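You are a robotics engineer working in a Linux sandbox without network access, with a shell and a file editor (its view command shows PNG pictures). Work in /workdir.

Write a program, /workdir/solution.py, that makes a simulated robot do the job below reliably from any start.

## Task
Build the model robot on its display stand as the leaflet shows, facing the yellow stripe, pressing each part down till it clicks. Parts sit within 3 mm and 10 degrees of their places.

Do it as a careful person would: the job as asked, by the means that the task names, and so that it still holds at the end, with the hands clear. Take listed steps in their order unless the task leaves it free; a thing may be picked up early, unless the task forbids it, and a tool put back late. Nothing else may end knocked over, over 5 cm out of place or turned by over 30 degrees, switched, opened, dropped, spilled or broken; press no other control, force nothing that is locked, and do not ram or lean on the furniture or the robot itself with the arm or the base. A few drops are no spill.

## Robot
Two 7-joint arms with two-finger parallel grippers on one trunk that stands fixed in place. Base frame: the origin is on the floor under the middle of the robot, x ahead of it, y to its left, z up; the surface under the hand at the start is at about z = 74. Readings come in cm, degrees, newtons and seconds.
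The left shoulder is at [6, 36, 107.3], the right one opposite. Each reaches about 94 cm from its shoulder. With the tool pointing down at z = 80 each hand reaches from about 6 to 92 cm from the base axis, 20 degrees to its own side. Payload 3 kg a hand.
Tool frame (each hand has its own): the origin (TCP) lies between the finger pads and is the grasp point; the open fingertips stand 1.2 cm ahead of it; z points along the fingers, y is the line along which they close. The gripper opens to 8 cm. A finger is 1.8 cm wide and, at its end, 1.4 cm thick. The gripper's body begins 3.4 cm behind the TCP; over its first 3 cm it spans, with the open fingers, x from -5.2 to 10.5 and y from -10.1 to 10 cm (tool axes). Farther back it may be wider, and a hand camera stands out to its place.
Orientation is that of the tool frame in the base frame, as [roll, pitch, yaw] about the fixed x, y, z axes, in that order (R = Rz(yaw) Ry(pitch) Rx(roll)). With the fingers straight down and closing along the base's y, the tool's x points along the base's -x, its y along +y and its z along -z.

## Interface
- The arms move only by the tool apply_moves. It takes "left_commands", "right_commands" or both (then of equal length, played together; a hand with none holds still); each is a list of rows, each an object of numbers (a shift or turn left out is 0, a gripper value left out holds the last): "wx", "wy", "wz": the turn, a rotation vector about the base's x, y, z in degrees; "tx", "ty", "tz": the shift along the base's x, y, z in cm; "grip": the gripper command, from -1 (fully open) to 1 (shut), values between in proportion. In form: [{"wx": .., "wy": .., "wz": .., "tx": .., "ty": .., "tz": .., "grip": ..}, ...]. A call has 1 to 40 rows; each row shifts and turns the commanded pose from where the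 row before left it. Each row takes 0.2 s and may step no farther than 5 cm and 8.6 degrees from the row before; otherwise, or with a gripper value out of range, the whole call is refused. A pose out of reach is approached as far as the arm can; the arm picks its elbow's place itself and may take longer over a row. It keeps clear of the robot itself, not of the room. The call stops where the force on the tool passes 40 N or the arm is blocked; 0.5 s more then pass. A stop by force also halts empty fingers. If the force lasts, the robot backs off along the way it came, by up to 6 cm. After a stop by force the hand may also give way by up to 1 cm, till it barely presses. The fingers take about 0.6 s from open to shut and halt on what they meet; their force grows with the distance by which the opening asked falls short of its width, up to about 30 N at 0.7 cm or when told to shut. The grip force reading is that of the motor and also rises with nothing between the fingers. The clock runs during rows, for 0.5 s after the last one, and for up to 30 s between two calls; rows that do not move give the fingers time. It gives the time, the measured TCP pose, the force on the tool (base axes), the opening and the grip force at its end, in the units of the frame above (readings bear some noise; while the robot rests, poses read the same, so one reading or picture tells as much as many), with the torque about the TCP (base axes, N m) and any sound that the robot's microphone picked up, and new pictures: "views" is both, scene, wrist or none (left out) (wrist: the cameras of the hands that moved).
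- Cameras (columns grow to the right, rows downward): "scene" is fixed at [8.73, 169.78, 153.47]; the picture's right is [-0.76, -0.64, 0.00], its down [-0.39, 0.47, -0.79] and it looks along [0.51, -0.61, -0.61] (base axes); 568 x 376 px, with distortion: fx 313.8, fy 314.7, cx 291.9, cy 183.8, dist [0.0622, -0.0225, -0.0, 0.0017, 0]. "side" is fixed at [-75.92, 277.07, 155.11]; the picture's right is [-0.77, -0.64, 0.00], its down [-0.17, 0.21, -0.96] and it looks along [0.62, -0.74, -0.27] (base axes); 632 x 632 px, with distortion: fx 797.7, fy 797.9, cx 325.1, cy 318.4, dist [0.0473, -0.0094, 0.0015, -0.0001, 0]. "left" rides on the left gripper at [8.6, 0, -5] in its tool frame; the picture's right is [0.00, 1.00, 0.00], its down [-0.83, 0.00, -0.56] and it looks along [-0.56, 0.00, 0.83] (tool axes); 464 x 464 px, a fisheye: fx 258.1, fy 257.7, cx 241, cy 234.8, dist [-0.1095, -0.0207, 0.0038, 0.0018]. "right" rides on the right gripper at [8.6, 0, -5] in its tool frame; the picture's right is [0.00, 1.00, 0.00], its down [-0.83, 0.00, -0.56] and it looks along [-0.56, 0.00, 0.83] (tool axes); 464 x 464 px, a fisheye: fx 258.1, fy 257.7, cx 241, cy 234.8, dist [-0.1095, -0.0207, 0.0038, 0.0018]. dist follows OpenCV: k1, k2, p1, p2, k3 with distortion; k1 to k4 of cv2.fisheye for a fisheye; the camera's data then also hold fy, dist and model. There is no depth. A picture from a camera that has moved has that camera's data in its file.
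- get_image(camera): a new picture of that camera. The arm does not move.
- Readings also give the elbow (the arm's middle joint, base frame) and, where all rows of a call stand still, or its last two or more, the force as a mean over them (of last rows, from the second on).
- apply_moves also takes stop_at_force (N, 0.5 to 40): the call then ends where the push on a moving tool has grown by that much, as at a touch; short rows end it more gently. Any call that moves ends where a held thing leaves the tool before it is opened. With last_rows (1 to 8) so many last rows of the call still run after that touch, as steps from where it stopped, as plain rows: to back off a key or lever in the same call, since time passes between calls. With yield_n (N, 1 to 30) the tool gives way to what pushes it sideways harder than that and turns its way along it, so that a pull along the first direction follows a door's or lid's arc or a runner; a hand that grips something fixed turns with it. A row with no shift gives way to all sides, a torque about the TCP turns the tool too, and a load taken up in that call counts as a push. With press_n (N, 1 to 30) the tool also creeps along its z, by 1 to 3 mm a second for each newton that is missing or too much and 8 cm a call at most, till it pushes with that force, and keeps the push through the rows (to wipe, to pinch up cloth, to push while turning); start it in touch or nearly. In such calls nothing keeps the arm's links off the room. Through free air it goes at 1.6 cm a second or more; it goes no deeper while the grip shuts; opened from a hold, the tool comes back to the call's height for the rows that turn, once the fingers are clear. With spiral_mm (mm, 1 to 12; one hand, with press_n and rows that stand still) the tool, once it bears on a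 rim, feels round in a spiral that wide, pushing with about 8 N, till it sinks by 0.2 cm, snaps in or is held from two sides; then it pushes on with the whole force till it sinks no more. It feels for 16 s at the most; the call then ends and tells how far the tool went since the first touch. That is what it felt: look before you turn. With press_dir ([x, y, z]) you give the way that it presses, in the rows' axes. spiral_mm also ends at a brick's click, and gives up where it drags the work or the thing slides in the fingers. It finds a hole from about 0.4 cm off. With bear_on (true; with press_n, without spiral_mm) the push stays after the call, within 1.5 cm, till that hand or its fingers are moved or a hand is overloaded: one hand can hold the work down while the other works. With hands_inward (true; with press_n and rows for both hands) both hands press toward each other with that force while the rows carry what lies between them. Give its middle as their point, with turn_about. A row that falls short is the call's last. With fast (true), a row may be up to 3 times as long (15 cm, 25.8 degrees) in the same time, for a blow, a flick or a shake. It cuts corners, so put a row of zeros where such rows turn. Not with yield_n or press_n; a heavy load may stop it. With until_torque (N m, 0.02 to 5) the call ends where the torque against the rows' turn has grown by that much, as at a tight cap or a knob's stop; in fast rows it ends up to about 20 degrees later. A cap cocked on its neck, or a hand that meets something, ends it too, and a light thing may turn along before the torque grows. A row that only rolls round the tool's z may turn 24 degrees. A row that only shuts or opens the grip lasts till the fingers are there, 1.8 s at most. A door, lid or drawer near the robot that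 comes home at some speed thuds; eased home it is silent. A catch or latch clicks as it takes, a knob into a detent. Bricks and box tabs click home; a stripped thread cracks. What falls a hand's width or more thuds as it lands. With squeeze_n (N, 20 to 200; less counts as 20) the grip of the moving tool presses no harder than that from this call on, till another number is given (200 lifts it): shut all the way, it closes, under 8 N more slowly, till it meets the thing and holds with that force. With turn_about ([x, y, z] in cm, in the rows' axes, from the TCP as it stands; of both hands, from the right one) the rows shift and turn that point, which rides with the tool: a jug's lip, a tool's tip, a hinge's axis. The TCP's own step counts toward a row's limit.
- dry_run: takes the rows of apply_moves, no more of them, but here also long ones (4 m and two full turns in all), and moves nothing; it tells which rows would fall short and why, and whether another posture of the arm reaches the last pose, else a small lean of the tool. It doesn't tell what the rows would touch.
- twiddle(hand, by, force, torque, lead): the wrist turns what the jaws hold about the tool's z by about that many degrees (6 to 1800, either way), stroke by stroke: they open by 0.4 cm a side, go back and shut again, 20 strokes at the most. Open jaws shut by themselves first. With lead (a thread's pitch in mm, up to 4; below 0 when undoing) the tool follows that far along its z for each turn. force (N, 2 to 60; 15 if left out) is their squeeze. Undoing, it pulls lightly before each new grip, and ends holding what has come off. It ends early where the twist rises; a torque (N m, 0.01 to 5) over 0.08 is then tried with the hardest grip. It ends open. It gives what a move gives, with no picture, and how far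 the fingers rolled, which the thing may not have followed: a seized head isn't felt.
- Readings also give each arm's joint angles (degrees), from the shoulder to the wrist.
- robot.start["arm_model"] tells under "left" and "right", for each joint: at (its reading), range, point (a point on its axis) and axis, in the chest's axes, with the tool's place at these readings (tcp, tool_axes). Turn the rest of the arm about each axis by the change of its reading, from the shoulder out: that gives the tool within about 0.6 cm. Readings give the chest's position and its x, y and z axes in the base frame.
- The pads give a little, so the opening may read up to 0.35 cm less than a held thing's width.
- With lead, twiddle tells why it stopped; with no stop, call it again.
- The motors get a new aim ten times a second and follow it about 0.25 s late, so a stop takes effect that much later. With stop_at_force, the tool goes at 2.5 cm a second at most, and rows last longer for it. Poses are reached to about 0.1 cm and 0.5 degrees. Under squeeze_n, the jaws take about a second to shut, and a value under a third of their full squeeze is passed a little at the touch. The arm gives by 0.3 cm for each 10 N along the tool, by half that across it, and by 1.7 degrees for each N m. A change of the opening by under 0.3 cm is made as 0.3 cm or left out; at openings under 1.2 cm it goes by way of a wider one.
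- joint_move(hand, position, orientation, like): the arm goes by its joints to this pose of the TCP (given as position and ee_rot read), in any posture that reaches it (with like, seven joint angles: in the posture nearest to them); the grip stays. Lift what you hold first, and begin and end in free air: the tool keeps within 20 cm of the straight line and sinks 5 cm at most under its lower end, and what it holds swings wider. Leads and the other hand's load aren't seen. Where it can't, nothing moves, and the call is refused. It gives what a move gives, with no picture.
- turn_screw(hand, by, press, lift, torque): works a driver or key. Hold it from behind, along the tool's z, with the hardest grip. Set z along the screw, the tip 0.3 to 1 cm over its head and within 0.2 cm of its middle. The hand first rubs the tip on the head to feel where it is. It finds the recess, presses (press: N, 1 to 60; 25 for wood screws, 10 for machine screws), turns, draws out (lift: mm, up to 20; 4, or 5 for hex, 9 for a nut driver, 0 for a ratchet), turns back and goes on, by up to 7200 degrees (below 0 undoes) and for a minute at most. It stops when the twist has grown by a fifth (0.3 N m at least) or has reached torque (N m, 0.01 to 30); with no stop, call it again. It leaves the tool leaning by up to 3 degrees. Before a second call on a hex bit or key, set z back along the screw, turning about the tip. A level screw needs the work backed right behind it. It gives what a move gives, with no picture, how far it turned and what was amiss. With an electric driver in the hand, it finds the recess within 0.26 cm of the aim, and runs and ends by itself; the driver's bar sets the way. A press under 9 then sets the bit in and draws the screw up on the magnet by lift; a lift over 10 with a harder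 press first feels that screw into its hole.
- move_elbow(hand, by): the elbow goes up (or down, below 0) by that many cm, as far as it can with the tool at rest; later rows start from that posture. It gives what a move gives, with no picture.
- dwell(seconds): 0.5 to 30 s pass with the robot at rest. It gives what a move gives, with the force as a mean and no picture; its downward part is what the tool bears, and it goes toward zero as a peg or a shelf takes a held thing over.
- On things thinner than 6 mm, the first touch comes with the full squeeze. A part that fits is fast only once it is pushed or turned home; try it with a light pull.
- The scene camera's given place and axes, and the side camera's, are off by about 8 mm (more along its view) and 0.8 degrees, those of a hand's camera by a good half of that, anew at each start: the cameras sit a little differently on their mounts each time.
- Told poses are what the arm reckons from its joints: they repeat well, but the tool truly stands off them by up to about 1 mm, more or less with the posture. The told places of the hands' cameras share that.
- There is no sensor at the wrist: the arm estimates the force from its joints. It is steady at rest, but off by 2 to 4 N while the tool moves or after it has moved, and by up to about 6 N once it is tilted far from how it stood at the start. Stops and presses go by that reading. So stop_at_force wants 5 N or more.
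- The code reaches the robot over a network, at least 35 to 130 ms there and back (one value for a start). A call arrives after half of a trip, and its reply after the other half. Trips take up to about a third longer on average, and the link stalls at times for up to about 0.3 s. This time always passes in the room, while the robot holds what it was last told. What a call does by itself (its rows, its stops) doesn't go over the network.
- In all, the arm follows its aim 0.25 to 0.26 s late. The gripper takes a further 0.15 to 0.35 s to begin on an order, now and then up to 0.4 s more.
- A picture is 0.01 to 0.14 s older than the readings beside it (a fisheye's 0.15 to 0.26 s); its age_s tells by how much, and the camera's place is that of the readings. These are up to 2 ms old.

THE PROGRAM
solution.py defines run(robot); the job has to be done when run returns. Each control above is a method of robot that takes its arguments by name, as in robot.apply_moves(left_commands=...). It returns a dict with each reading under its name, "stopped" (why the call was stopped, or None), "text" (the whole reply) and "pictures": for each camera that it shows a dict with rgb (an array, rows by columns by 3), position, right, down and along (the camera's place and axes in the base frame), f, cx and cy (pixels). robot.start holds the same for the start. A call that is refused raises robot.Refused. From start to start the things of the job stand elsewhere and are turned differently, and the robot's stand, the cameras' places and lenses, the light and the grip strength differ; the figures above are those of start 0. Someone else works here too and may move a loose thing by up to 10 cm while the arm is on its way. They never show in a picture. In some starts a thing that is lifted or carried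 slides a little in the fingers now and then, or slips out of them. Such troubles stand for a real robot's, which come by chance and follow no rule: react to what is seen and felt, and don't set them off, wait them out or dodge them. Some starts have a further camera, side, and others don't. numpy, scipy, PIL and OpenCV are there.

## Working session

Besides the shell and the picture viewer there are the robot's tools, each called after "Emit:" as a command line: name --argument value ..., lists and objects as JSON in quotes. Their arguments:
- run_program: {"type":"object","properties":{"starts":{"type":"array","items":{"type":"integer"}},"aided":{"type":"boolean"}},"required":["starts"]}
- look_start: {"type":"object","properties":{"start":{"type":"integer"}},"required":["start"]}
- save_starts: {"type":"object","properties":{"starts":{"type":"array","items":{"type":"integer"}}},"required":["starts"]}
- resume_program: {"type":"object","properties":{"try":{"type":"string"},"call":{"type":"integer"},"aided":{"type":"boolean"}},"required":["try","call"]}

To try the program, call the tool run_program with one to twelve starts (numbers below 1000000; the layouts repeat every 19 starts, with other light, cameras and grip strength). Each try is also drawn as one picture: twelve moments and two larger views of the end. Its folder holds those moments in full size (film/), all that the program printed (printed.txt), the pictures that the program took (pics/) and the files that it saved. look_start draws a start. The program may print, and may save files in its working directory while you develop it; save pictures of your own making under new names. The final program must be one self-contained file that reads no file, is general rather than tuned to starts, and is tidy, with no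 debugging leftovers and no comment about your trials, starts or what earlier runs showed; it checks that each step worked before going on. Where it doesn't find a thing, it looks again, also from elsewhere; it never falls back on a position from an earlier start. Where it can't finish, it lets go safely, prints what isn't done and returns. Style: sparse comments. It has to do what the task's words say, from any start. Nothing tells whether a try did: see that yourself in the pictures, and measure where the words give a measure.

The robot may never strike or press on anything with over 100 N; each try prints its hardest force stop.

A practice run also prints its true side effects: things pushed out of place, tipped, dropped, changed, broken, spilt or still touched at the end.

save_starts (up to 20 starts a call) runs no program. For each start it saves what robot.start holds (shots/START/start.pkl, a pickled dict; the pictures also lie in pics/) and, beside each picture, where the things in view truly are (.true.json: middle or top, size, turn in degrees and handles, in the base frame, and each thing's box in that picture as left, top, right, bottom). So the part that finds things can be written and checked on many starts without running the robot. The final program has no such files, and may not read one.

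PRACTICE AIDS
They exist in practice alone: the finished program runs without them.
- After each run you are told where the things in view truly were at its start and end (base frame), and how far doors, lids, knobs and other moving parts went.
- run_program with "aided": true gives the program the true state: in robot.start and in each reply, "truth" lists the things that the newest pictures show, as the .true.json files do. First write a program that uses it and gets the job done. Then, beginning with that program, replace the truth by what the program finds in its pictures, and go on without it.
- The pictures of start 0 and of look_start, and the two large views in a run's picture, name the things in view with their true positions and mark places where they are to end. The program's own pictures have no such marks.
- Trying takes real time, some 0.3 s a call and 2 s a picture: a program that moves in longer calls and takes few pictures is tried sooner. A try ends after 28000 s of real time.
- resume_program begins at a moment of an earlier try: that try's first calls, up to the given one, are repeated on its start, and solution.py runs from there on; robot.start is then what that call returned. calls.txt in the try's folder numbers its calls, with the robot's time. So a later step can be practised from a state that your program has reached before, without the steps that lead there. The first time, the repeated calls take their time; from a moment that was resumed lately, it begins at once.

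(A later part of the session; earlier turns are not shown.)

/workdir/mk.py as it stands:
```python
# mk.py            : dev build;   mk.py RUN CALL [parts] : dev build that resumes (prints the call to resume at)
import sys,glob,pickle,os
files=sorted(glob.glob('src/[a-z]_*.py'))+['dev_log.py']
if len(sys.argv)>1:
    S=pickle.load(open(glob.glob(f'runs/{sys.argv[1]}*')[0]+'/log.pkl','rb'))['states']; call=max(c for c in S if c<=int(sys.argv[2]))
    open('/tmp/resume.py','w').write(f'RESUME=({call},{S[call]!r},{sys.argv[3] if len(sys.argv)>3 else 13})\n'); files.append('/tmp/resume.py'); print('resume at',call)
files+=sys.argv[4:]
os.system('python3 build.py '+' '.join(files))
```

```bash
cd /workdir && cat src/c_vision.py; python3 mk.py
```

```text
from b_shapes import *


# ---------------------------------------------------------------- pictures

# Colour class, then mean and spread of log(R / G), log(B / G) and log(G), each relative to the mat.
PALETTE = np.array([
    (DARK, .26, -.22, -.85, .08, .09, .35), (DARK, .27, -.23, -.3, .05, .05, .25),
    (GREY, .25, -.23, -.3, .06, .06, .27), (GREY, .25, -.22, .25, .045, .05, .25),
    (WHITE, .32, -.35, .35, .045, .05, .27), (WHITE, .3, -.33, .85, .045, .05, .22),
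    (ORANGE, .76, -.93, -.37, .07, .19, .3), (ORANGE, .74, -1, .33, .07, .19, .28),
    (RED, 1.15, -.24, -.9, .22, .11, .3), (RED, 1.15, -.31, -.3, .22, .09, .3),
    (GREEN, -.28, -.68, -.3, .18, .13, .3), (GREEN, -.32, -.72, .28, .13, .11, .27),
    (YELLOW, .45, -1.2, .25, .06, .2, .33), (YELLOW, .42, -1.17, .75, .05, .2, .22), (TEAL, -.6, -.23, -.05, .27, .07, .35),
    (WOOD, .53, -.58, -.26, .045, .06, .3), (WOOD, .48, -.52, .42, .055, .08, .28),
    (BLUE, 0, 0, -.25, .05, .05, .3), (BLUE, 0, 0, .05, .045, .045, .22), (BLUE, .04, -.06, .4, .05, .05, .25)])


def camera_pose(picture):
    u, _, v = np.linalg.svd(np.array([picture[k] for k in ('right', 'down', 'along')], float).T)
    return frame(u @ v, picture['position'])


def bluish(rgb):
    r, g, b = np.moveaxis(rgb, -1, 0)
    return (b > 1.3 * r) & (b > 1.08 * g) & (g > 1.1 * r) & (b > 25)


class View:
    """A hand camera's picture. odds holds, for each pixel, the share of each colour class."""

    def __init__(self, picture, screens=()):
        self.pose = self.told = camera_pose(picture)
        self.focal, self.centre = np.array([picture['f'], picture['fy']]), np.array([picture['cx'], picture['cy']])
        self.bend = np.r_[np.array(picture['dist'], float)[::-1], 1]
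        self.rgb = picture['rgb'].astype(np.float32)
        self.screens = list(screens)
        mat = self.rgb[bluish(self.rgb)]
        tone = np.log(cv2.GaussianBlur(self.rgb, (0, 0), .6) + 8)
        tone -= np.log((np.median(mat, 0) if len(mat) > 3000 else (55, 85, 120)) + np.float32(8))
        self.tone = np.stack([tone[..., 0] - tone[..., 1], tone[..., 2] - tone[..., 1], tone[..., 1]], -1)
        self.odds = np.zeros((BLUE + 1,) + self.rgb.shape[:2], np.float32)
        for colour, *numbers in PALETTE:
            mean, spread = np.float32(numbers).reshape(2, 3)
            self.odds[int(colour)] += (1 + (((self.tone - mean) / spread) ** 2).sum(-1) / 8) ** -5.5 / spread.prod()
        self.odds /= self.odds.sum(0) + .02
        self.odds[[DARK, GREY, YELLOW]] += .3 * self.odds[[GREY, DARK, WOOD]]

    @property
    def eye(self):
        return self.pose[:3, 3]

    def project(self, points, pose=None):
        pose = self.pose if pose is None else pose
        local = (points - pose[:3, 3]) @ pose[:3, :3]
        radial = norm(local[..., :2]) + 1e-9
        theta = np.arctan2(radial, local[..., 2])
        bent = theta * np.polyval(self.bend, np.minimum(theta ** 2, 2))
        return local[..., :2] * (bent / radial)[..., None] * self.focal + self.centre

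    def inside(self, pixels):
        limit = np.array(self.rgb.shape[1::-1]) - 6
        return (norm(pixels - self.centre) < .9 * self.focal[0]) & ((pixels > 5) & (pixels < limit)).all(-1)

    def sample(self, image, pixels, mode=cv2.INTER_LINEAR):
        flat = pixels.reshape(-1, 2).astype(np.float32)
        padded = np.vstack([flat, np.zeros((512 - len(flat) % 512, 2), np.float32)]).reshape(-1, 512, 2)
        values = cv2.remap(image, padded, None, mode).reshape((-1,) + image.shape[2:])
        return values[:len(flat)].reshape(pixels.shape[:-1] + image.shape[2:])

    def share(self, colours, pixels):
        """The odds of each pixel's own colour class."""
        height, width = self.rgb.shape[:2]
        stacked = np.clip(pixels, 0, (width - 1, height - 1)) + colours[..., None] * (0, height)
        return self.sample(self.odds.reshape(-1, width), stacked)

    def evidence(self, colours, pixels):
        return np.log((self.share(colours, pixels) + .03) / .2)

    def clear(self, points, bodies=()):
        """Which points are in the picture with no hand or given body, as (shape, pose), in front of them."""
        free = self.inside(self.project(points))
        for shape, T in [(s, self.pose @ local) for s, local in self.screens] + list(bodies):
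            local = inv(T)
            eye = apply(local, self.eye)
            free[free] = shape.cast(eye, apply(local, points[free]) - eye)[0] > .995
        return free


# ---------------------------------------------------------------- the mat's grid

def grid_samples():
    along_x = lattice(np.arange(-11, 12, 2), np.arange(-42, 43, 2), [0.])
    along_y = lattice(np.arange(-10, 11, 2), np.arange(-43, 44, 2), [0.])
    along = np.vstack([np.tile(X, (len(along_x), 1)), np.tile(Y, (len(along_y), 1))])
    points = np.vstack([along_x, along_y])
    return np.vstack([points - .4 * along, points + .4 * along]), np.vstack([along, along])


GRID, GRID_ALONG = grid_samples()


def grid_marks(view, mat, reach):
    """Points of the mat's lines, the pixels where the lines are seen near them, and the lines' normals."""
    points, along = apply(mat, GRID), GRID_ALONG @ mat[:3, :3].T
    across, pixels = np.cross(along, Z), view.project(points)
    tangent = (view.project(points + .01 * along) - pixels) * 100
    normal = unit(tangent[:, ::-1] * (1, -1))
    scale = (normal * (view.project(points + .01 * across) - pixels)).sum(1) * 100
    i = np.flatnonzero(view.inside(pixels) & (np.abs(scale) > 5) & (norm(tangent) > 4))
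    steps, window, rank = np.arange(-reach - .3, reach + .301, .025), np.arange(25), np.arange(len(i))
    strip = (points[i, None, None] + across[i, None, None] * steps[:, None, None]
             + along[i, None, None] * np.array([[-.25], [0], [.25]]))
    colour = view.sample(view.rgb, view.project(strip)).mean(2)
    light = ndimage.gaussian_filter1d(colour[..., 1], 2, axis=1)
    ridge = light[:, 12:-12] - np.maximum(light[:, :-24], light[:, 24:])
    j = ridge.argmax(1)
    before, after, height = colour[rank, j], colour[rank, j + 24], ridge[rank, j]
    bump = light[rank[:, None], j[:, None] + window]
    bump = bump - bump[:, :1] - (bump[:, -1:] - bump[:, :1]) * window / 24
    bump = np.maximum(bump - .35 * bump.max(1, keepdims=True), 0)
    offset = steps[j] + .025 * (bump * window).sum(1) / (bump.sum(1) + 1e-6)
    good = (bluish(before) & bluish(after) & (height > .12 * before[:, 1] + 2)
            & (np.abs(before - after)[:, 1] < .6 * height) & (j > 0) & (j < ridge.shape[1] - 1))
    i = i[good]
    return GRID[i], view.project(points[i] + across[i] * offset[good, None]), normal[i]


def misses(view, marks, T, pose=None):
    """Pixels by which the marked points of a body at T miss their lines."""
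    return ((view.project(apply(T, marks[0]), pose) - marks[1]) * marks[2]).sum(1)


def pin(view, mat):
    """Corrects the camera's pose by the grid."""
    start, stiffness = view.pose, np.repeat([60, 1e5], 3)
    for reach in (.45, .25):
        marks = grid_marks(view, mat, reach)
        if len(marks[0]) > 30:
            view.pose = view.pose @ twist(solve(lambda x: misses(view, marks, mat, view.pose @ twist(x)), 6, .5,
                                                stiffness, pull=lambda x: untwist(inv(start) @ view.pose @ twist(x))))


# ---------------------------------------------------------------- fitting shapes

GAMMA = 1.8  # blur acts on the light, not on the pixel values


def edge_marks(view, shape, T, reach, bodies=()):
    """Outline points of a shape, the pixels where edges of fitting colours lie near them, and weighted normals."""
    i, out, inner, outer = shape.outline(apply(inv(T), view.eye))
    points, out = apply(T, shape.points[i]), out @ T[:3, :3].T
    keep = (inner != outer) & view.clear(points + .12 * out, bodies) & view.clear(points - .12 * out, bodies)
    i, points, out, inner, outer = (a[keep] for a in (i, points, out, inner, outer))
    pixels = view.project(points)
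    tangent = (view.project(points + .01 * shape.along[i] @ T[:3, :3].T) - pixels) * 100
    span, tangent = shape.length[i] * norm(tangent), unit(tangent)
    normal = tangent[:, ::-1] * (1, -1)
    normal *= np.sign((normal * (view.project(points + .01 * out) - pixels)).sum(1))[:, None]
    steps, rank = np.arange(-reach - 3, reach + 3.01, .5), np.arange(len(i))
    strip = pixels[:, None] + normal[:, None] * steps[:, None]
    colour = view.sample(view.rgb, strip[:, :, None] + tangent[:, None, None] * [[-1], [0], [1]], cv2.INTER_CUBIC).mean(2)
    light = (np.maximum(colour, 0) + 4) ** GAMMA
    slope = norm(ndimage.gaussian_filter1d(light, 1.2, axis=1, order=1) * light.mean(1, keepdims=True) ** (1 / GAMMA - 1))
    own = view.share(inner[:, None], strip) - (outer >= 0)[:, None] * view.share(outer[:, None], strip)
    drop = np.clip(ndimage.correlate1d(own, np.r_[[.25] * 4, [0] * 5, [-.25] * 4], axis=1), 0, 1)
    peak = (slope >= np.roll(slope, 1, 1)) & (slope >= np.roll(slope, -1, 1))
    merit = peak * slope / (slope + 8) * (drop + .12)
    j = (merit * np.exp(-.4 * (steps / reach) ** 2))[:, 6:-6].argmax(1) + 6
    a, b, c = (slope[rank, j + k] for k in (-1, 0, 1))
    offset = steps[j] + .5 * np.clip(.5 * (a - c) / np.minimum(a - 2 * b + c, -1e-6), -1, 1)
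    weight = merit[rank, j] * span / 3
    return shape.points[i], pixels + normal * offset[:, None], normal * np.sqrt(weight)[:, None], span / 3


def fit(views, shape, T, reaches=(7, 5, 3, 2, 1.5), bodies=(), slack=(1, 1, 1, 20, 20, 20), axes=np.eye(4), anchor=None):
    """Fits a shape's pose to pictures. slack is how far (cm, degrees) it may be off its anchor, in the given axes."""
    anchor = T if anchor is None else anchor
    pivot = placed(axes, apply(anchor, shape.middle))
    stiffness, back = (np.array(slack) * np.repeat([1, np.pi / 180], 3)) ** -2., inv(pivot)
    for reach in reaches:
        marks = [edge_marks(view, shape, T, reach, bodies) for view in views]

        def moved(x):
            return pivot @ twist(x) @ back @ T

        def residual(x):
            pose = moved(x)
            return np.concatenate([misses(view, m, pose) for view, m in zip(views, marks)])

        T = moved(solve(residual, 6, reach / 5, stiffness, 2, lambda x: untwist(back @ moved(x) @ inv(anchor) @ pivot)))
    return T


class Likeness(namedtuple('Likeness', 'quality size')):
    @property
    def score(self):
        return (self.quality - .2) * self.size


def likeness(views, shape, T, bodies=()):
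    """How well a shape's colours and edges agree with the pictures. Small solids count for more than their area."""
    count = len(shape.solids)
    colour, area = np.zeros(count), np.full(count, 1e-6)
    edges = length = 1e-6
    for view in views:
        eye = apply(inv(T), view.eye)
        ticks = np.linspace(-1.05, 1.05, 48) * shape.radius
        spots = apply(placed(swing(Z, eye - shape.middle), shape.middle), lattice(ticks, ticks, [0.]))
        depth, which, _ = shape.cast(eye, spots - eye)
        hit = np.isfinite(depth)
        points = apply(T, eye + (spots - eye)[hit] * depth[hit, None])
        free = view.clear(points, bodies)
        which, cell = which[hit][free], (ticks[1] - ticks[0]) ** 2 / len(views)
        colour += np.bincount(which, view.evidence(shape.colours[which], view.project(points[free])), count) * cell
        area += np.bincount(which, minlength=count) * cell
        marks = edge_marks(view, shape, T, 1.5, bodies)
        weight = norm(marks[2]) ** 2
        edges += (weight * np.exp(-misses(view, marks, T) ** 2 / (weight + 1e-9))).sum()
        length += marks[3].sum()
    size = np.sqrt(area).sum()
    return Likeness((colour / np.sqrt(area)).sum() / size / 3 + edges / length, size)


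# ---------------------------------------------------------------- finding things on the desk

CELL, LEVEL, BARE = .3, .4, BLUE + 1


class Sweep:
    """Evidence for each colour at each place and height over a stretch of the desk, from several pictures."""

    def __init__(self, views, low, high, ground, bodies=(), cell=CELL):
        self.cell = cell
        xs, ys = (np.arange(a - 10, b + 10, cell) for a, b in zip(low, high))
        self.places = lattice(xs, ys, [0.])
        self.places[:, 2] = ground(self.places)
        self.stride = len(ys)
        self.volume = np.zeros((BARE + 1, 20, len(self.places)), np.float32)
        count = np.full(self.volume.shape[1:], .05, np.float32)
        for view in views:
            i = np.flatnonzero(angle(view.eye - self.places, Z) < 58)
            i = i[view.clear(self.places[i] + Z, bodies)]
            weight = np.float32(unit(view.eye - self.places[i])[:, 2] ** 4)
            points = self.places[i] + np.arange(20)[:, None, None] * LEVEL * Z
            pixels = view.project(points)
            for colour in range(WOOD):
                self.volume[colour][:, i] += weight * view.sample(view.odds[colour], pixels)
            count[:, i] += weight
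            bare = view.sample(view.odds[WOOD] + view.odds[BLUE], pixels[0])
            self.volume[BARE, 0, i] = np.maximum(self.volume[BARE, 0, i], bare)
        self.volume[:WOOD] = np.log((self.volume[:WOOD] / count + .04) / .2) - .6 * self.volume[BARE, 0]
        self.volume[BARE] -= 1
        self.within = ((self.places[:, :2] >= low) & (self.places[:, :2] <= high)).all(1)

    def cover(self, things, height):
        """Rules out the places that these boxes take up at a height over the ground."""
        for T, half in zip(*things):
            i = np.flatnonzero(self.within & (norm(self.places - T[:3, 3]) < norm(half) + 1))
            self.within[i[(np.abs(apply(inv(T), self.places[i] + height * Z)) < half).all(1)]] = False

    def guesses(self, name, count, leaning=False):
        """The likeliest distinct poses of a part at rest, spread over its ways to rest."""
        shape, found = SHAPES[name], []
        flat, size = self.volume.ravel(), len(self.places)
        signs = self.volume[np.unique(shape.colours), 2:14].max((0, 1)).reshape(-1, self.stride) > .5
        cells = np.flatnonzero(self.within & ndimage.maximum_filter(signs, int(shape.radius / 2 / self.cell) * 2 + 1).ravel())
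        for way, (rest, points, colours, weights) in enumerate(templates(name, leaning) if len(cells) else ()):
            for yaw in np.arange(0, 360, 15):
                spot = np.rint(apply(turn(Z, yaw), points) / (self.cell, self.cell, LEVEL)).astype(int)
                index = (colours * 20 + np.minimum(spot[:, 2], 19)) * size + spot[:, 0] * self.stride + spot[:, 1]
                rough = flat[index[::4] + cells[:, None]] @ weights[::4]
                best = cells[np.argsort(-rough)[:400]]
                scores = flat[index + best[:, None]] @ weights
                for _ in range(3):
                    k = scores.argmax()
                    found.append([scores[k], way, shift(self.places[best[k]]) @ turn(Z, yaw) @ rest])
                    scores[norm(self.places[best] - self.places[best[k]]) < 2.5] = -np.inf
        chosen = []
        while len(chosen) < count and (found := [f for f in found if f[0] > 0]):
            _, way, T = max(found, key=lambda f: f[0])
            chosen.append(T)
            middle = apply(T, shape.middle)
            for f in found:
                near = norm(apply(f[2], shape.middle) - middle) < 1.5
                f[0] *= 0 if near and alike(name, T, f[2], 1.5, 40) else (.93 if near else 1) * (.93 if f[1] == way else 1)
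        return chosen


def alike(name, A, B, distance, degrees):
    """Whether two poses of a part are near the same, its symmetry aside."""
    turned = np.degrees(norm(untwist(inv(A) @ B @ symmetries(name))[:, 3:])).min()
    return turned < degrees and apart(A, B, SHAPES[name].middle)[0] < distance


@lru_cache(None)
def templates(name, leaning):
    """For each way a part can rest: its top's points with their colours, and a ring of bare desk round it."""
    found = []
    for rest in leanings(name) if leaning else rests(name, -5 if name == 'beacon' else 4):
        shape = SHAPES[name]
        step = shape.radius / 11
        ticks = np.arange(-14, 15) * step
        above = lattice(ticks, ticks, [20.])
        depth, which, _ = shape.cast(apply(inv(rest), above), np.tile(-rest[2, :3], (len(above), 1)))
        top = np.isfinite(depth)
        ring = np.abs(ndimage.distance_transform_edt(~top.reshape(29, 29)).ravel() - 2) < .5
        above[:, 2] = np.where(top, 20 - depth, 0)
        keep = top | ring
        colours = np.where(top, shape.colours[which], BARE)[keep]
        found.append((rest, above[keep], colours, np.float32(step / np.sqrt(np.bincount(colours)[colours]))))
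    return found


def settled(views, shape, T, bodies=()):
    """The nearest views that show a shape, and its pose fitted to them from a rough guess."""
    middle = apply(T, shape.middle)
    seeing = [view for view in views if view.clear(middle[None], bodies)[0] and angle(view.eye - middle, Z) < 60]
    seeing = sorted(seeing, key=lambda view: norm(view.eye - middle))[:3]
    if seeing:
        coarse = 200 / norm(seeing[0].eye - middle)
        T = fit(seeing, shape, T, (coarse * .8, coarse * .6, coarse * .4, 3, 2, 1.5), bodies, (1, 1, .3, 12, 12, 20))
    return seeing, T


# ---------------------------------------------------------------- calibration

MAT_TOP, MAT_THICKNESS = 74.8, .8


def spot_stand(views, low, high, shape=SHAPES['stand']):
    """The pose of the stand, with what is built on it, or None."""
    best, least = None, .45
    for T in Sweep(views, low, high, lambda points: MAT_TOP, cell=.6).guesses('stand', 3):
        seeing, T = settled(views, shape, T)
        quality = likeness(seeing, shape, T).quality
        if quality > least:
            best, least = T, quality
    return best


def calibrate_by_stand(views, stands):
    """The camera's place on its mount and the stand's pose, from the stand as each view sees it."""
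    corners = SHAPES['stand'].corners
    seen = [view.project(apply(T, corners)) for view, T in zip(views, stands)]
    start = placed(turn(Z, heading(stands[0])), [*np.mean(stands, 0)[:2, 3], MAT_TOP + 1.4])

    def residual(x):
        points = apply(start @ twist(np.r_[x[6:9], 0, 0, x[9]]), corners)
        return np.concatenate([(view.project(points, view.told @ twist(x[:6])) - pixels).ravel()
                               for view, pixels in zip(views, seen)])

    x = solve(residual, 10, 4, np.array([5, 5, 2, 1e5, 1e5, 1e5, 0, 0, 100, 0]), 8)
    return twist(x[:6]), start @ twist(np.r_[x[6:9], 0, 0, x[9]])


def desk_map(views, places, colours):
    """The mean odds of some colours at places on the desk."""
    total = count = 1e-6
    for view in views:
        weight = view.clear(places) * unit(view.eye - places)[:, 2] ** 4
        total = total + weight * view.sample(view.odds[list(colours)].sum(0), view.project(places))
        count = count + weight
    return total / count * (count > .02)


def find_mat(views, stand):
    xs, ys = np.arange(-32, 28, .2), np.arange(-64, 64, .2)
    places = lattice(xs, ys, [-1.4]) + stand[:3, 3]
    blue = ndimage.binary_opening((desk_map(views, places, [BLUE]) > .5).reshape(len(xs), -1), iterations=2)
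    labels, count = ndimage.label(ndimage.binary_closing(blue, iterations=3))
    points = places[labels.ravel() == np.bincount(labels.ravel(), minlength=2)[1:].argmax() + 1]
    if len(points) < 10000:
        raise Trouble('the mat is not in view')
    centre, size, degrees = cv2.minAreaRect(np.float32(points[:, :2]))
    return placed(turn(Z, (degrees + 45) % 90 - 45), [*centre, stand[2, 3] - 1.4])


def calibrate_by_grid(views, fix, mat):
    """Refines the camera's place on its mount, and the mat's pose as this arm tells it."""
    for reach, stiffness in ((.7, 300), (.5, 30), (.3, 1), (.3, 1)):
        for view in views:
            view.pose = view.told @ fix
        marks = [grid_marks(view, mat, reach) for view in views]

        def residual(x):
            return np.concatenate([misses(view, m, mat @ twist(x[6:]), view.pose @ twist(x[:6]))
                                   for view, m in zip(views, marks)])

        x = solve(residual, 12, 1 + 3 * reach, np.array([1, 1, 1, 1e3, 1e3, 1e3, 0, 0, 10, 1e5, 1e5, 0]) * stiffness)
        fix, mat = fix @ twist(x[:6]), mat @ twist(x[6:])
    return fix, mat
2289 lines
```

Emit:
run_program --starts '[48,49,50,51,52,53,54,55,56,57,59,60]' --aided true

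```text
start 48: the program ran to its end; ended at 1721 s after 1088 calls; force stops 0; side effects: none; picture: runs/020_start48/film.png
truly, at the start (base frame, cm): red trimmed leg middle [60.6, 21.8, 76.4], turned -19.0 degrees; green trimmed leg middle [50.0, -27.5, 75.9], turned -180.0 degrees; robot waist middle [74.0, 14.7, 76.0], turned 114.0 degrees; robot chest middle [64.8, 30.9, 77.3], turned 93.0 degrees; robot backpack middle [65.8, 38.9, 75.8], turned 114.0 degrees; red trimmed arm middle [55.1, -3.9, 76.7], turned 157.0 degrees; red shoulder guard middle [56.6, 9.1, 75.6], turned -73.0 degrees; green trimmed arm middle [64.7, -17.2, 76.2], turned -2.0 degrees; green shoulder guard middle [74.0, -15.6, 75.6], turned 158.0 degrees; robot head middle [50.4, -17.8, 76.1], turned 77.0 degrees; yellow beacon middle [73.6, -33.7, 75.5], turned -10.0 degrees; robot shield middle [64.8, -37.0, 75.9], turned -105.0 degrees; robot mallet middle [64.8, -26.5, 75.6], turned -67.0 degrees; blue craft board middle [63.5, 0.0, 76.2], turned -90.0 degrees; display stand middle [67.0, 0.0, 75.8], turned -90.0 degrees; robot leaflet middle [87.5, -24.0, 87.3], turned -90.0 degrees
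truly, at the end (base frame, cm): red trimmed leg middle [66.7, 2.2, 80.0], turned -89.0 degrees; green trimmed leg middle [66.7, -2.4, 80.0], turned -89.0 degrees; robot waist middle [67.2, -0.1, 84.2], turned -89.0 degrees; robot chest middle [68.1, -0.1, 87.3], turned -90.0 degrees; robot backpack middle [70.1, -0.1, 88.3], turned -89.0 degrees; red trimmed arm middle [65.1, 4.6, 86.1], turned -90.0 degrees; red shoulder guard middle [67.3, 5.2, 89.5], turned -90.0 degrees; green trimmed arm middle [65.1, -4.8, 86.1], turned -89.0 degrees; green shoulder guard middle [67.3, -5.4, 89.5], turned -90.0 degrees; robot head middle [67.3, -0.1, 90.8], turned -90.0 degrees; yellow beacon middle [67.3, -0.1, 92.7], turned -152.0 degrees; robot shield middle [62.2, -5.6, 84.5], turned -88.0 degrees; robot mallet middle [62.6, 5.4, 87.3], turned 91.0 degrees; wind-up radio crank middle [68.4, 51.5, 83.9], turned to -0.0 degrees (shut 0.0, open 360.0); wind-up radio mode switch middle [65.0, 52.6, 77.1], slid to 0.0 (shut 0.0, open 1.6); spares drawer middle [63.1, -70.4, 102.4], slid to 0.0 (shut 0.0, open 9.5)
truly, parts that move: spares drawer slides from 0 (shut) to 95 (open) mm: 0 at the start, 0 to 0 on the way, 0 at the end; washers drawer slides from 0 (shut) to 95 (open) mm: 0 at the start, 0 to 0 on the way, 0 at the end; cells drawer slides from 0 (shut) to 95 (open) mm: -0 at the start, -0 to -0 on the way, -0 at the end; calculator plus button slides from 0 (shut) to 2 (open) mm: -0 at the start, -0 to -0 on the way, -0 at the end; calculator clear button slides from 0 (shut) to 2 (open) mm: -0 at the start, -0 to -0 on the way, -0 at the end; calculator zero button slides from 0 (shut) to 2 (open) mm: -0 at the start, -0 to -0 on the way, -0 at the end; calculator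 equals button slides from 0 (shut) to 2 (open) mm: -0 at the start, -0 to -0 on the way, -0 at the end; wind-up radio crank turns from 0 (shut) to 360 (open) degrees: -0 at the start, -0 to -0 on the way, -0 at the end
All parts are on the model.
built 13 calls 1088 pictures 139 cpu 231 min 58

start 49: the program ran to its end; ended at 2005 s after 1052 calls; force stops 0; side effects: rb shield on the floor; picture: runs/020_start49/film.png
truly, at the start (base frame, cm): red trimmed leg middle [54.5, 1.9, 75.4], turned 140.0 degrees; green trimmed leg middle [57.5, -22.8, 76.3], turned 50.0 degrees; robot waist middle [76.1, 3.1, 76.0], turned 34.0 degrees; robot chest middle [74.0, 22.5, 77.3], turned -100.0 degrees; robot backpack middle [58.9, 31.5, 75.8], turned -8.0 degrees; red trimmed arm middle [58.5, -14.0, 76.7], turned 138.0 degrees; red shoulder guard middle [61.3, 7.2, 75.6], turned 47.0 degrees; green trimmed arm middle [58.9, -46.1, 76.2], turned 38.0 degrees; green shoulder guard middle [69.2, -36.1, 75.6], turned -113.0 degrees; robot head middle [79.4, -21.7, 76.4], turned -6.0 degrees; yellow beacon middle [82.3, -44.4, 74.9], turned 54.0 degrees; robot shield middle [55.7, -34.9, 75.8], turned -57.0 degrees; robot mallet middle [78.8, -51.5, 75.6], turned 69.0 degrees; blue craft board middle [68.5, -10.0, 76.2], turned -90.0 degrees; display stand middle [72.0, -10.0, 75.8], turned -90.0 degrees; wind-up radio crank middle [73.8, 42.1, 83.9], turned to -0.0 degrees (shut 0.0, open 360.0)
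truly, at the end (base frame, cm): red trimmed leg middle [71.6, -7.7, 80.0], turned -90.0 degrees; green trimmed leg middle [71.6, -12.3, 80.0], turned -90.0 degrees; robot waist middle [72.1, -10.0, 84.2], turned -90.0 degrees; robot chest middle [72.9, -10.0, 87.3], turned -90.0 degrees; robot backpack middle [75.0, -10.0, 88.3], turned -90.0 degrees; red trimmed arm middle [70.0, -5.3, 86.1], turned -90.0 degrees; red shoulder guard middle [72.2, -4.7, 89.5], turned -89.0 degrees; green trimmed arm middle [70.0, -14.7, 86.1], turned -89.0 degrees; green shoulder guard middle [72.2, -15.3, 89.5], turned -90.0 degrees; robot head middle [72.2, -10.0, 90.7], turned -90.0 degrees; robot shield middle [30.0, 1.4, 1.1], turned -72.0 degrees; robot mallet middle [78.9, -51.5, 75.6], turned 69.0 degrees; robot leaflet middle [93.3, -33.0, 87.3], turned -90.0 degrees; display stand middle [72.2, -10.0, 75.8], turned -90.0 degrees; shop receipt middle [90.0, -8.5, 74.1], its own corners [[83.8, -5.9, 74.0], [84.2, -11.9, 74.0], [96.2, -11.1, 74.0], [95.8, -5.1, 74.1]], 100% lying open; blue craft board middle [68.5, -10.0, 76.2], turned -90.0 degrees
truly, parts that move: wind-up radio crank turns from 0 (shut) to 360 (open) degrees: -0 at the start, -0 to -0 on the way, -0 at the end; spares drawer slides from 0 (shut) to 95 (open) mm: 0 at the start, 0 to 0 on the way, 0 at the end; washers drawer slides from 0 (shut) to 95 (open) mm: 0 at the start, 0 to 0 on the way, 0 at the end; calculator zero button slides from 0 (shut) to 2 (open) mm: -0 at the start, -0 to -0 on the way, -0 at the end; calculator plus button slides from 0 (shut) to 2 (open) mm: -0 at the start, -0 to -0 on the way, -0 at the end; calculator clear button slides from 0 (shut) to 2 (open) mm: -0 at the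 start, -0 to -0 on the way, -0 at the end; calculator equals button slides from 0 (shut) to 2 (open) mm: -0 at the start, -0 to -0 on the way, -0 at the end; wind-up radio mode switch slides from 0 (shut) to 16 (open) mm: 0 at the start, 0 to 0 on the way, 0 at the end
FAILED SystemError('dev limit')
built 11 calls 1052 pictures 181 cpu 532 min 62

start 50: the program ran to its end; ended at 2047 s after 1305 calls; force stops 0; side effects: none; picture: runs/020_start50/film.png
truly, at the start (base frame, cm): red trimmed leg middle [60.0, 0.4, 76.4], turned -140.0 degrees; green trimmed leg middle [55.8, -12.7, 76.2], turned -180.0 degrees; robot waist middle [68.6, 20.3, 76.0], turned 93.0 degrees; robot chest middle [78.2, 18.7, 77.3], turned -71.0 degrees; robot backpack middle [57.9, 36.5, 75.8], turned -123.0 degrees; red trimmed arm middle [77.1, 29.7, 76.7], turned 172.0 degrees; red shoulder guard middle [60.0, 19.3, 75.6], turned -85.0 degrees; green trimmed arm middle [62.3, -32.2, 76.2], turned 102.0 degrees; green shoulder guard middle [79.6, -40.8, 75.6], turned -173.0 degrees; robot head middle [65.1, -46.1, 76.4], turned -49.0 degrees; yellow beacon middle [76.7, -23.1, 75.5], turned 80.0 degrees; robot shield middle [75.0, -33.8, 75.9], turned -34.0 degrees; robot mallet middle [78.6, -19.4, 75.6], turned -154.0 degrees; blue craft board middle [68.5, -5.0, 76.2], turned -90.0 degrees; display stand middle [72.0, -5.0, 75.8], turned -90.0 degrees; calculator zero button middle [84.1, 11.4, 75.6], slid to -0.0 (shut 0.0, open 0.2)
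truly, at the end (base frame, cm): red trimmed leg middle [71.5, -2.7, 80.0], turned -90.0 degrees; green trimmed leg middle [71.5, -7.3, 80.0], turned -90.0 degrees; robot waist middle [72.0, -5.0, 84.2], turned -90.0 degrees; robot chest middle [72.8, -5.0, 87.3], turned -90.0 degrees; robot backpack middle [74.9, -5.0, 88.3], turned -90.0 degrees; red trimmed arm middle [69.9, -0.3, 86.1], turned -90.0 degrees; red shoulder guard middle [72.1, 0.3, 89.5], turned -90.0 degrees; green trimmed arm middle [69.8, -9.7, 86.1], turned -90.0 degrees; green shoulder guard middle [72.0, -10.3, 89.5], turned -91.0 degrees; robot head middle [72.1, -5.0, 90.7], turned -91.0 degrees; yellow beacon middle [72.1, -5.0, 92.7], turned -160.0 degrees; robot shield middle [69.4, -31.4, 75.9], turned 5.0 degrees; robot mallet middle [78.6, -19.5, 75.6], turned -154.0 degrees; wind-up radio crank middle [76.2, 49.7, 83.9], turned to -0.0 degrees (shut 0.0, open 360.0); spares drawer middle [68.1, -75.4, 102.4], slid to 0.0 (shut 0.0, open 9.5); washers drawer middle [68.1, -75.4, 108.3], slid to 0.0 (shut 0.0, open 9.5)
truly, parts that move: calculator zero button slides from 0 (shut) to 2 (open) mm: -0 at the start, -0 to -0 on the way, -0 at the end; spares drawer slides from 0 (shut) to 95 (open) mm: 0 at the start, 0 to 0 on the way, 0 at the end; washers drawer slides from 0 (shut) to 95 (open) mm: 0 at the start, 0 to 0 on the way, 0 at the end; cells drawer slides from 0 (shut) to 95 (open) mm: -0 at the start, -0 to -0 on the way, -0 at the end; calculator plus button slides from 0 (shut) to 2 (open) mm: -0 at the start, -0 to -0 on the way, -0 at the end; calculator clear button slides from 0 (shut) to 2 (open) mm: -0 at the start, -0 to -0 on the way, -0 at the end; calculator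 equals button slides from 0 (shut) to 2 (open) mm: -0 at the start, -0 to -0 on the way, -0 at the end; wind-up radio crank turns from 0 (shut) to 360 (open) degrees: -0 at the start, -0 to -0 on the way, -0 at the end
Cannot go on: the shield could not be fitted (None).
Not fitted: shield, mallet.
built 11 calls 1305 pictures 171 cpu 297 min 64

start 51: the program ran to its end; ended at 1828 s after 1237 calls; force stops 0; side effects: none; picture: runs/020_start51/film.png
truly, at the start (base frame, cm): red trimmed leg middle [62.5, -3.9, 76.4], turned 28.0 degrees; green trimmed leg middle [77.1, -33.3, 76.3], turned 42.0 degrees; robot waist middle [72.4, 23.7, 76.0], turned 23.0 degrees; robot chest middle [74.7, 15.1, 77.3], turned -86.0 degrees; robot backpack middle [61.9, 28.5, 75.8], turned 44.0 degrees; red trimmed arm middle [72.7, 2.7, 76.7], turned -114.0 degrees; red shoulder guard middle [62.8, 7.5, 75.6], turned 151.0 degrees; green trimmed arm middle [70.7, -24.2, 76.2], turned 130.0 degrees; green shoulder guard middle [62.0, -49.4, 75.6], turned 91.0 degrees; robot head middle [77.2, -44.2, 76.4], turned -115.0 degrees; yellow beacon middle [78.3, -25.1, 75.5], turned -38.0 degrees; robot shield middle [67.8, -52.4, 75.9], turned 36.0 degrees; robot mallet middle [62.4, -34.2, 75.6], turned 7.0 degrees; robot leaflet middle [92.9, -33.0, 87.3], turned -90.0 degrees; blue craft board middle [68.5, -10.0, 76.2], turned -90.0 degrees; display stand middle [72.0, -10.0, 75.8], turned -90.0 degrees
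truly, at the end (base frame, cm): red trimmed leg middle [71.6, -7.6, 80.0], turned -90.0 degrees; green trimmed leg middle [71.6, -12.2, 80.0], turned -89.0 degrees; robot waist middle [72.1, -9.9, 84.2], turned -90.0 degrees; robot chest middle [73.0, -9.9, 87.3], turned -90.0 degrees; robot backpack middle [75.0, -9.9, 88.4], turned -90.0 degrees; red trimmed arm middle [70.0, -5.3, 86.1], turned -90.0 degrees; red shoulder guard middle [72.2, -4.6, 89.5], turned -89.0 degrees; green trimmed arm middle [70.0, -14.6, 86.1], turned -90.0 degrees; green shoulder guard middle [72.2, -15.2, 89.5], turned 90.0 degrees; robot head middle [72.2, -9.9, 90.7], turned -89.0 degrees; yellow beacon middle [72.2, -9.9, 92.7], turned -178.0 degrees; robot shield middle [65.2, 15.0, 75.9], turned -136.0 degrees; robot mallet middle [62.5, -34.2, 75.6], turned 7.0 degrees; wind-up radio crank middle [73.9, 45.8, 83.9], turned to -0.0 degrees (shut 0.0, open 360.0); spares drawer middle [68.1, -80.4, 102.4], slid to 0.0 (shut 0.0, open 9.5); washers drawer middle [68.1, -80.4, 108.3], slid to 0.0 (shut 0.0, open 9.5)
truly, parts that move: spares drawer slides from 0 (shut) to 95 (open) mm: 0 at the start, 0 to 0 on the way, 0 at the end; washers drawer slides from 0 (shut) to 95 (open) mm: 0 at the start, 0 to 0 on the way, 0 at the end; cells drawer slides from 0 (shut) to 95 (open) mm: -0 at the start, -0 to -0 on the way, -0 at the end; calculator plus button slides from 0 (shut) to 2 (open) mm: -0 at the start, -0 to -0 on the way, -0 at the end; calculator clear button slides from 0 (shut) to 2 (open) mm: -0 at the start, -0 to -0 on the way, -0 at the end; calculator zero button slides from 0 (shut) to 2 (open) mm: -0 at the start, -0 to -0 on the way, -0 at the end; calculator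 equals button slides from 0 (shut) to 2 (open) mm: -0 at the start, -0 to -0 on the way, -0 at the end; wind-up radio crank turns from 0 (shut) to 360 (open) degrees: -0 at the start, -0 to -0 on the way, -0 at the end
FAILED SystemError('dev limit')
built 11 calls 1237 pictures 129 cpu 231 min 63

start 52: the program ran to its end; ended at 2027 s after 1119 calls; force stops 0; side effects: none; picture: runs/020_start52/film.png
truly, at the start (base frame, cm): red trimmed leg middle [40.7, -2.3, 76.4], turned 161.0 degrees; green trimmed leg middle [44.5, -11.8, 76.3], turned -83.0 degrees; robot waist middle [51.7, 19.2, 76.0], turned 66.0 degrees; robot chest middle [59.5, 29.6, 77.3], turned -138.0 degrees; robot backpack middle [44.1, 34.8, 75.8], turned -144.0 degrees; red trimmed arm middle [54.6, 9.3, 76.7], turned 136.0 degrees; red shoulder guard middle [46.7, 10.7, 75.6], turned 13.0 degrees; green trimmed arm middle [53.3, -39.9, 76.2], turned -140.0 degrees; green shoulder guard middle [40.6, -29.2, 75.3], turned 90.0 degrees; robot head middle [62.4, -23.9, 76.4], turned -100.0 degrees; yellow beacon middle [46.3, -36.6, 75.6], turned 32.0 degrees; robot shield middle [55.0, -45.9, 75.9], turned -140.0 degrees; robot mallet middle [45.3, -42.7, 75.6], turned -95.0 degrees; calculator clear button middle [69.1, 14.1, 75.6], slid to -0.0 (shut 0.0, open 0.2); calculator zero button middle [69.1, 11.4, 75.6], slid to -0.0 (shut 0.0, open 0.2); calculator one button middle [71.6, 14.1, 75.6], slid to -0.0 (shut 0.0, open 0.2)
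truly, at the end (base frame, cm): red trimmed leg middle [56.6, -2.9, 80.0], turned -90.0 degrees; green trimmed leg middle [56.6, -7.5, 80.0], turned -90.0 degrees; robot waist middle [57.1, -5.2, 84.2], turned -90.0 degrees; robot chest middle [57.9, -5.2, 87.3], turned -90.0 degrees; robot backpack middle [60.0, -5.2, 88.3], turned -91.0 degrees; red trimmed arm middle [54.9, -0.5, 86.1], turned -90.0 degrees; red shoulder guard middle [57.1, 0.1, 89.5], turned 90.0 degrees; green trimmed arm middle [55.0, -9.9, 86.1], turned -90.0 degrees; green shoulder guard middle [57.2, -10.5, 89.5], turned -90.0 degrees; robot head middle [57.2, -5.2, 90.8], turned -89.0 degrees; yellow beacon middle [57.1, -5.2, 92.8], turned -114.0 degrees; robot shield middle [52.1, -10.7, 84.5], turned -89.0 degrees; robot mallet middle [52.4, 0.3, 87.3], turned -90.0 degrees; wind-up radio crank middle [61.3, 47.8, 83.9], turned to -0.0 degrees (shut 0.0, open 360.0); spares drawer middle [53.1, -75.4, 102.4], slid to 0.0 (shut 0.0, open 9.5); washers drawer middle [53.1, -75.4, 108.3], slid to 0.0 (shut 0.0, open 9.5)
truly, parts that move: calculator clear button slides from 0 (shut) to 2 (open) mm: -0 at the start, -0 to -0 on the way, -0 at the end; calculator zero button slides from 0 (shut) to 2 (open) mm: -0 at the start, -0 to -0 on the way, -0 at the end; calculator one button slides from 0 (shut) to 2 (open) mm: -0 at the start, -0 to -0 on the way, -0 at the end; calculator plus button slides from 0 (shut) to 2 (open) mm: -0 at the start, -0 to -0 on the way, -0 at the end; calculator equals button slides from 0 (shut) to 2 (open) mm: -0 at the start, -0 to -0 on the way, -0 at the end; wind-up radio crank turns from 0 (shut) to 360 (open) degrees: -0 at the start, -0 to -0 on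 the way, -0 at the end; wind-up radio mode switch slides from 0 (shut) to 16 (open) mm: 0 at the start, 0 to 0 on the way, 0 at the end; spares drawer slides from 0 (shut) to 95 (open) mm: 0 at the start, 0 to 0 on the way, 0 at the end
All parts are on the model.
built 13 calls 1119 pictures 161 cpu 379 min 66

start 53: the program ran to its end; ended at 1981 s after 1299 calls; force stops 0; side effects: none; picture: runs/020_start53/film.png
truly, at the start (base frame, cm): red trimmed leg middle [48.9, -0.7, 76.4], turned -50.0 degrees; green trimmed leg middle [54.3, -23.2, 76.3], turned -176.0 degrees; robot waist middle [51.1, 10.2, 76.0], turned -175.0 degrees; robot chest middle [64.7, 30.1, 77.3], turned -86.0 degrees; robot backpack middle [70.1, 19.1, 75.9], turned 95.0 degrees; red trimmed arm middle [52.4, 16.2, 76.7], turned -56.0 degrees; red shoulder guard middle [45.2, 31.4, 75.2], turned -3.0 degrees; green trimmed arm middle [62.2, -17.7, 76.2], turned -51.0 degrees; green shoulder guard middle [52.9, -11.5, 75.6], turned 46.0 degrees; robot head middle [68.7, -26.9, 76.4], turned -60.0 degrees; yellow beacon middle [44.4, -10.3, 75.0], turned -170.0 degrees; robot shield middle [68.0, -40.1, 75.7], turned -18.0 degrees; robot mallet middle [43.8, -27.6, 74.9], turned -178.0 degrees; robot leaflet middle [82.9, -18.0, 87.3], turned -90.0 degrees; display stand middle [62.0, 5.0, 75.8], turned -90.0 degrees; blue craft board middle [58.5, 5.0, 76.2], turned -90.0 degrees
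truly, at the end (base frame, cm): red trimmed leg middle [61.6, 7.5, 80.0], turned -90.0 degrees; green trimmed leg middle [61.6, 2.9, 80.0], turned -89.0 degrees; robot waist middle [62.2, 5.2, 84.2], turned -90.0 degrees; robot chest middle [63.0, 5.2, 87.3], turned -90.0 degrees; robot backpack middle [65.1, 5.2, 88.3], turned -90.0 degrees; red trimmed arm middle [60.0, 9.9, 86.1], turned -89.0 degrees; red shoulder guard middle [62.2, 10.5, 89.5], turned -90.0 degrees; green trimmed arm middle [60.1, 0.5, 86.1], turned -90.0 degrees; green shoulder guard middle [62.3, -0.1, 89.5], turned 89.0 degrees; robot head middle [62.3, 5.2, 90.7], turned -90.0 degrees; yellow beacon middle [62.3, 5.2, 92.7], turned 11.0 degrees; robot shield middle [57.1, -0.3, 84.5], turned -89.0 degrees; robot mallet middle [57.5, 10.7, 87.3], turned 91.0 degrees; wind-up radio crank middle [63.1, 57.6, 83.9], turned to -0.0 degrees (shut 0.0, open 360.0); wind-up radio mode switch middle [59.7, 58.8, 77.1], slid to 0.0 (shut 0.0, open 1.6); spares drawer middle [58.1, -65.4, 102.4], slid to 0.0 (shut 0.0, open 9.5)
truly, parts that move: spares drawer slides from 0 (shut) to 95 (open) mm: 0 at the start, 0 to 0 on the way, 0 at the end; washers drawer slides from 0 (shut) to 95 (open) mm: 0 at the start, 0 to 0 on the way, 0 at the end; cells drawer slides from 0 (shut) to 95 (open) mm: -0 at the start, -0 to -0 on the way, -0 at the end; calculator plus button slides from 0 (shut) to 2 (open) mm: -0 at the start, -0 to -0 on the way, -0 at the end; calculator clear button slides from 0 (shut) to 2 (open) mm: -0 at the start, -0 to -0 on the way, -0 at the end; calculator zero button slides from 0 (shut) to 2 (open) mm: -0 at the start, -0 to -0 on the way, -0 at the end; calculator equals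 button slides from 0 (shut) to 2 (open) mm: -0 at the start, -0 to -0 on the way, -0 at the end; wind-up radio crank turns from 0 (shut) to 360 (open) degrees: -0 at the start, -0 to -0 on the way, -0 at the end
All parts are on the model.
built 13 calls 1299 pictures 144 cpu 355 min 69

start 54: the program ran to its end; ended at 1857 s after 1098 calls; force stops 0; side effects: none; picture: runs/020_start54/film.png
truly, at the start (base frame, cm): red trimmed leg middle [66.6, -5.1, 76.4], turned 40.0 degrees; green trimmed leg middle [70.6, -50.0, 76.1], turned -87.0 degrees; robot waist middle [71.2, 19.5, 76.0], turned -90.0 degrees; robot chest middle [67.3, 9.3, 77.3], turned -80.0 degrees; robot backpack middle [72.1, 33.2, 75.8], turned 93.0 degrees; red trimmed arm middle [74.9, 7.4, 76.7], turned -123.0 degrees; red shoulder guard middle [59.9, 25.4, 75.2], turned 162.0 degrees; green trimmed arm middle [71.5, -40.9, 76.2], turned 87.0 degrees; green shoulder guard middle [63.7, -12.4, 75.6], turned -30.0 degrees; robot head middle [70.6, -32.5, 76.4], turned -125.0 degrees; yellow beacon middle [63.1, -43.7, 75.5], turned -37.0 degrees; robot shield middle [71.7, -24.9, 75.9], turned -101.0 degrees; robot mallet middle [61.4, -20.0, 75.3], turned -148.0 degrees; wind-up radio crank middle [80.6, 45.1, 83.9], turned to -0.0 degrees (shut 0.0, open 360.0); calculator clear button middle [89.1, 14.0, 75.6], slid to -0.0 (shut 0.0, open 0.2); calculator zero button middle [89.1, 11.3, 75.6], slid to -0.0 (shut 0.0, open 0.2)
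truly, at the end (base frame, cm): red trimmed leg middle [76.6, -2.7, 80.0], turned -90.0 degrees; green trimmed leg middle [76.6, -7.3, 80.0], turned -90.0 degrees; robot waist middle [77.1, -5.0, 84.2], turned -90.0 degrees; robot chest middle [78.0, -5.0, 87.3], turned -90.0 degrees; robot backpack middle [80.1, -5.0, 88.3], turned -91.0 degrees; red trimmed arm middle [75.0, -0.3, 86.1], turned -90.0 degrees; red shoulder guard middle [77.2, 0.3, 89.5], turned -90.0 degrees; green trimmed arm middle [75.1, -9.7, 86.1], turned -89.0 degrees; green shoulder guard middle [77.3, -10.3, 89.5], turned -90.0 degrees; robot head middle [77.2, -5.0, 90.7], turned -90.0 degrees; yellow beacon middle [77.2, -5.0, 92.7], turned 142.0 degrees; robot shield middle [78.8, -34.2, 75.9], turned -15.0 degrees; robot mallet middle [61.4, -20.0, 75.3], turned -148.0 degrees; wind-up radio crank middle [80.6, 45.1, 83.9], turned to -0.0 degrees (shut 0.0, open 360.0); spares drawer middle [73.1, -75.4, 102.4], slid to 0.0 (shut 0.0, open 9.5); bunch of keys middle [65.9, 49.8, 74.3], turned -1.0 degrees
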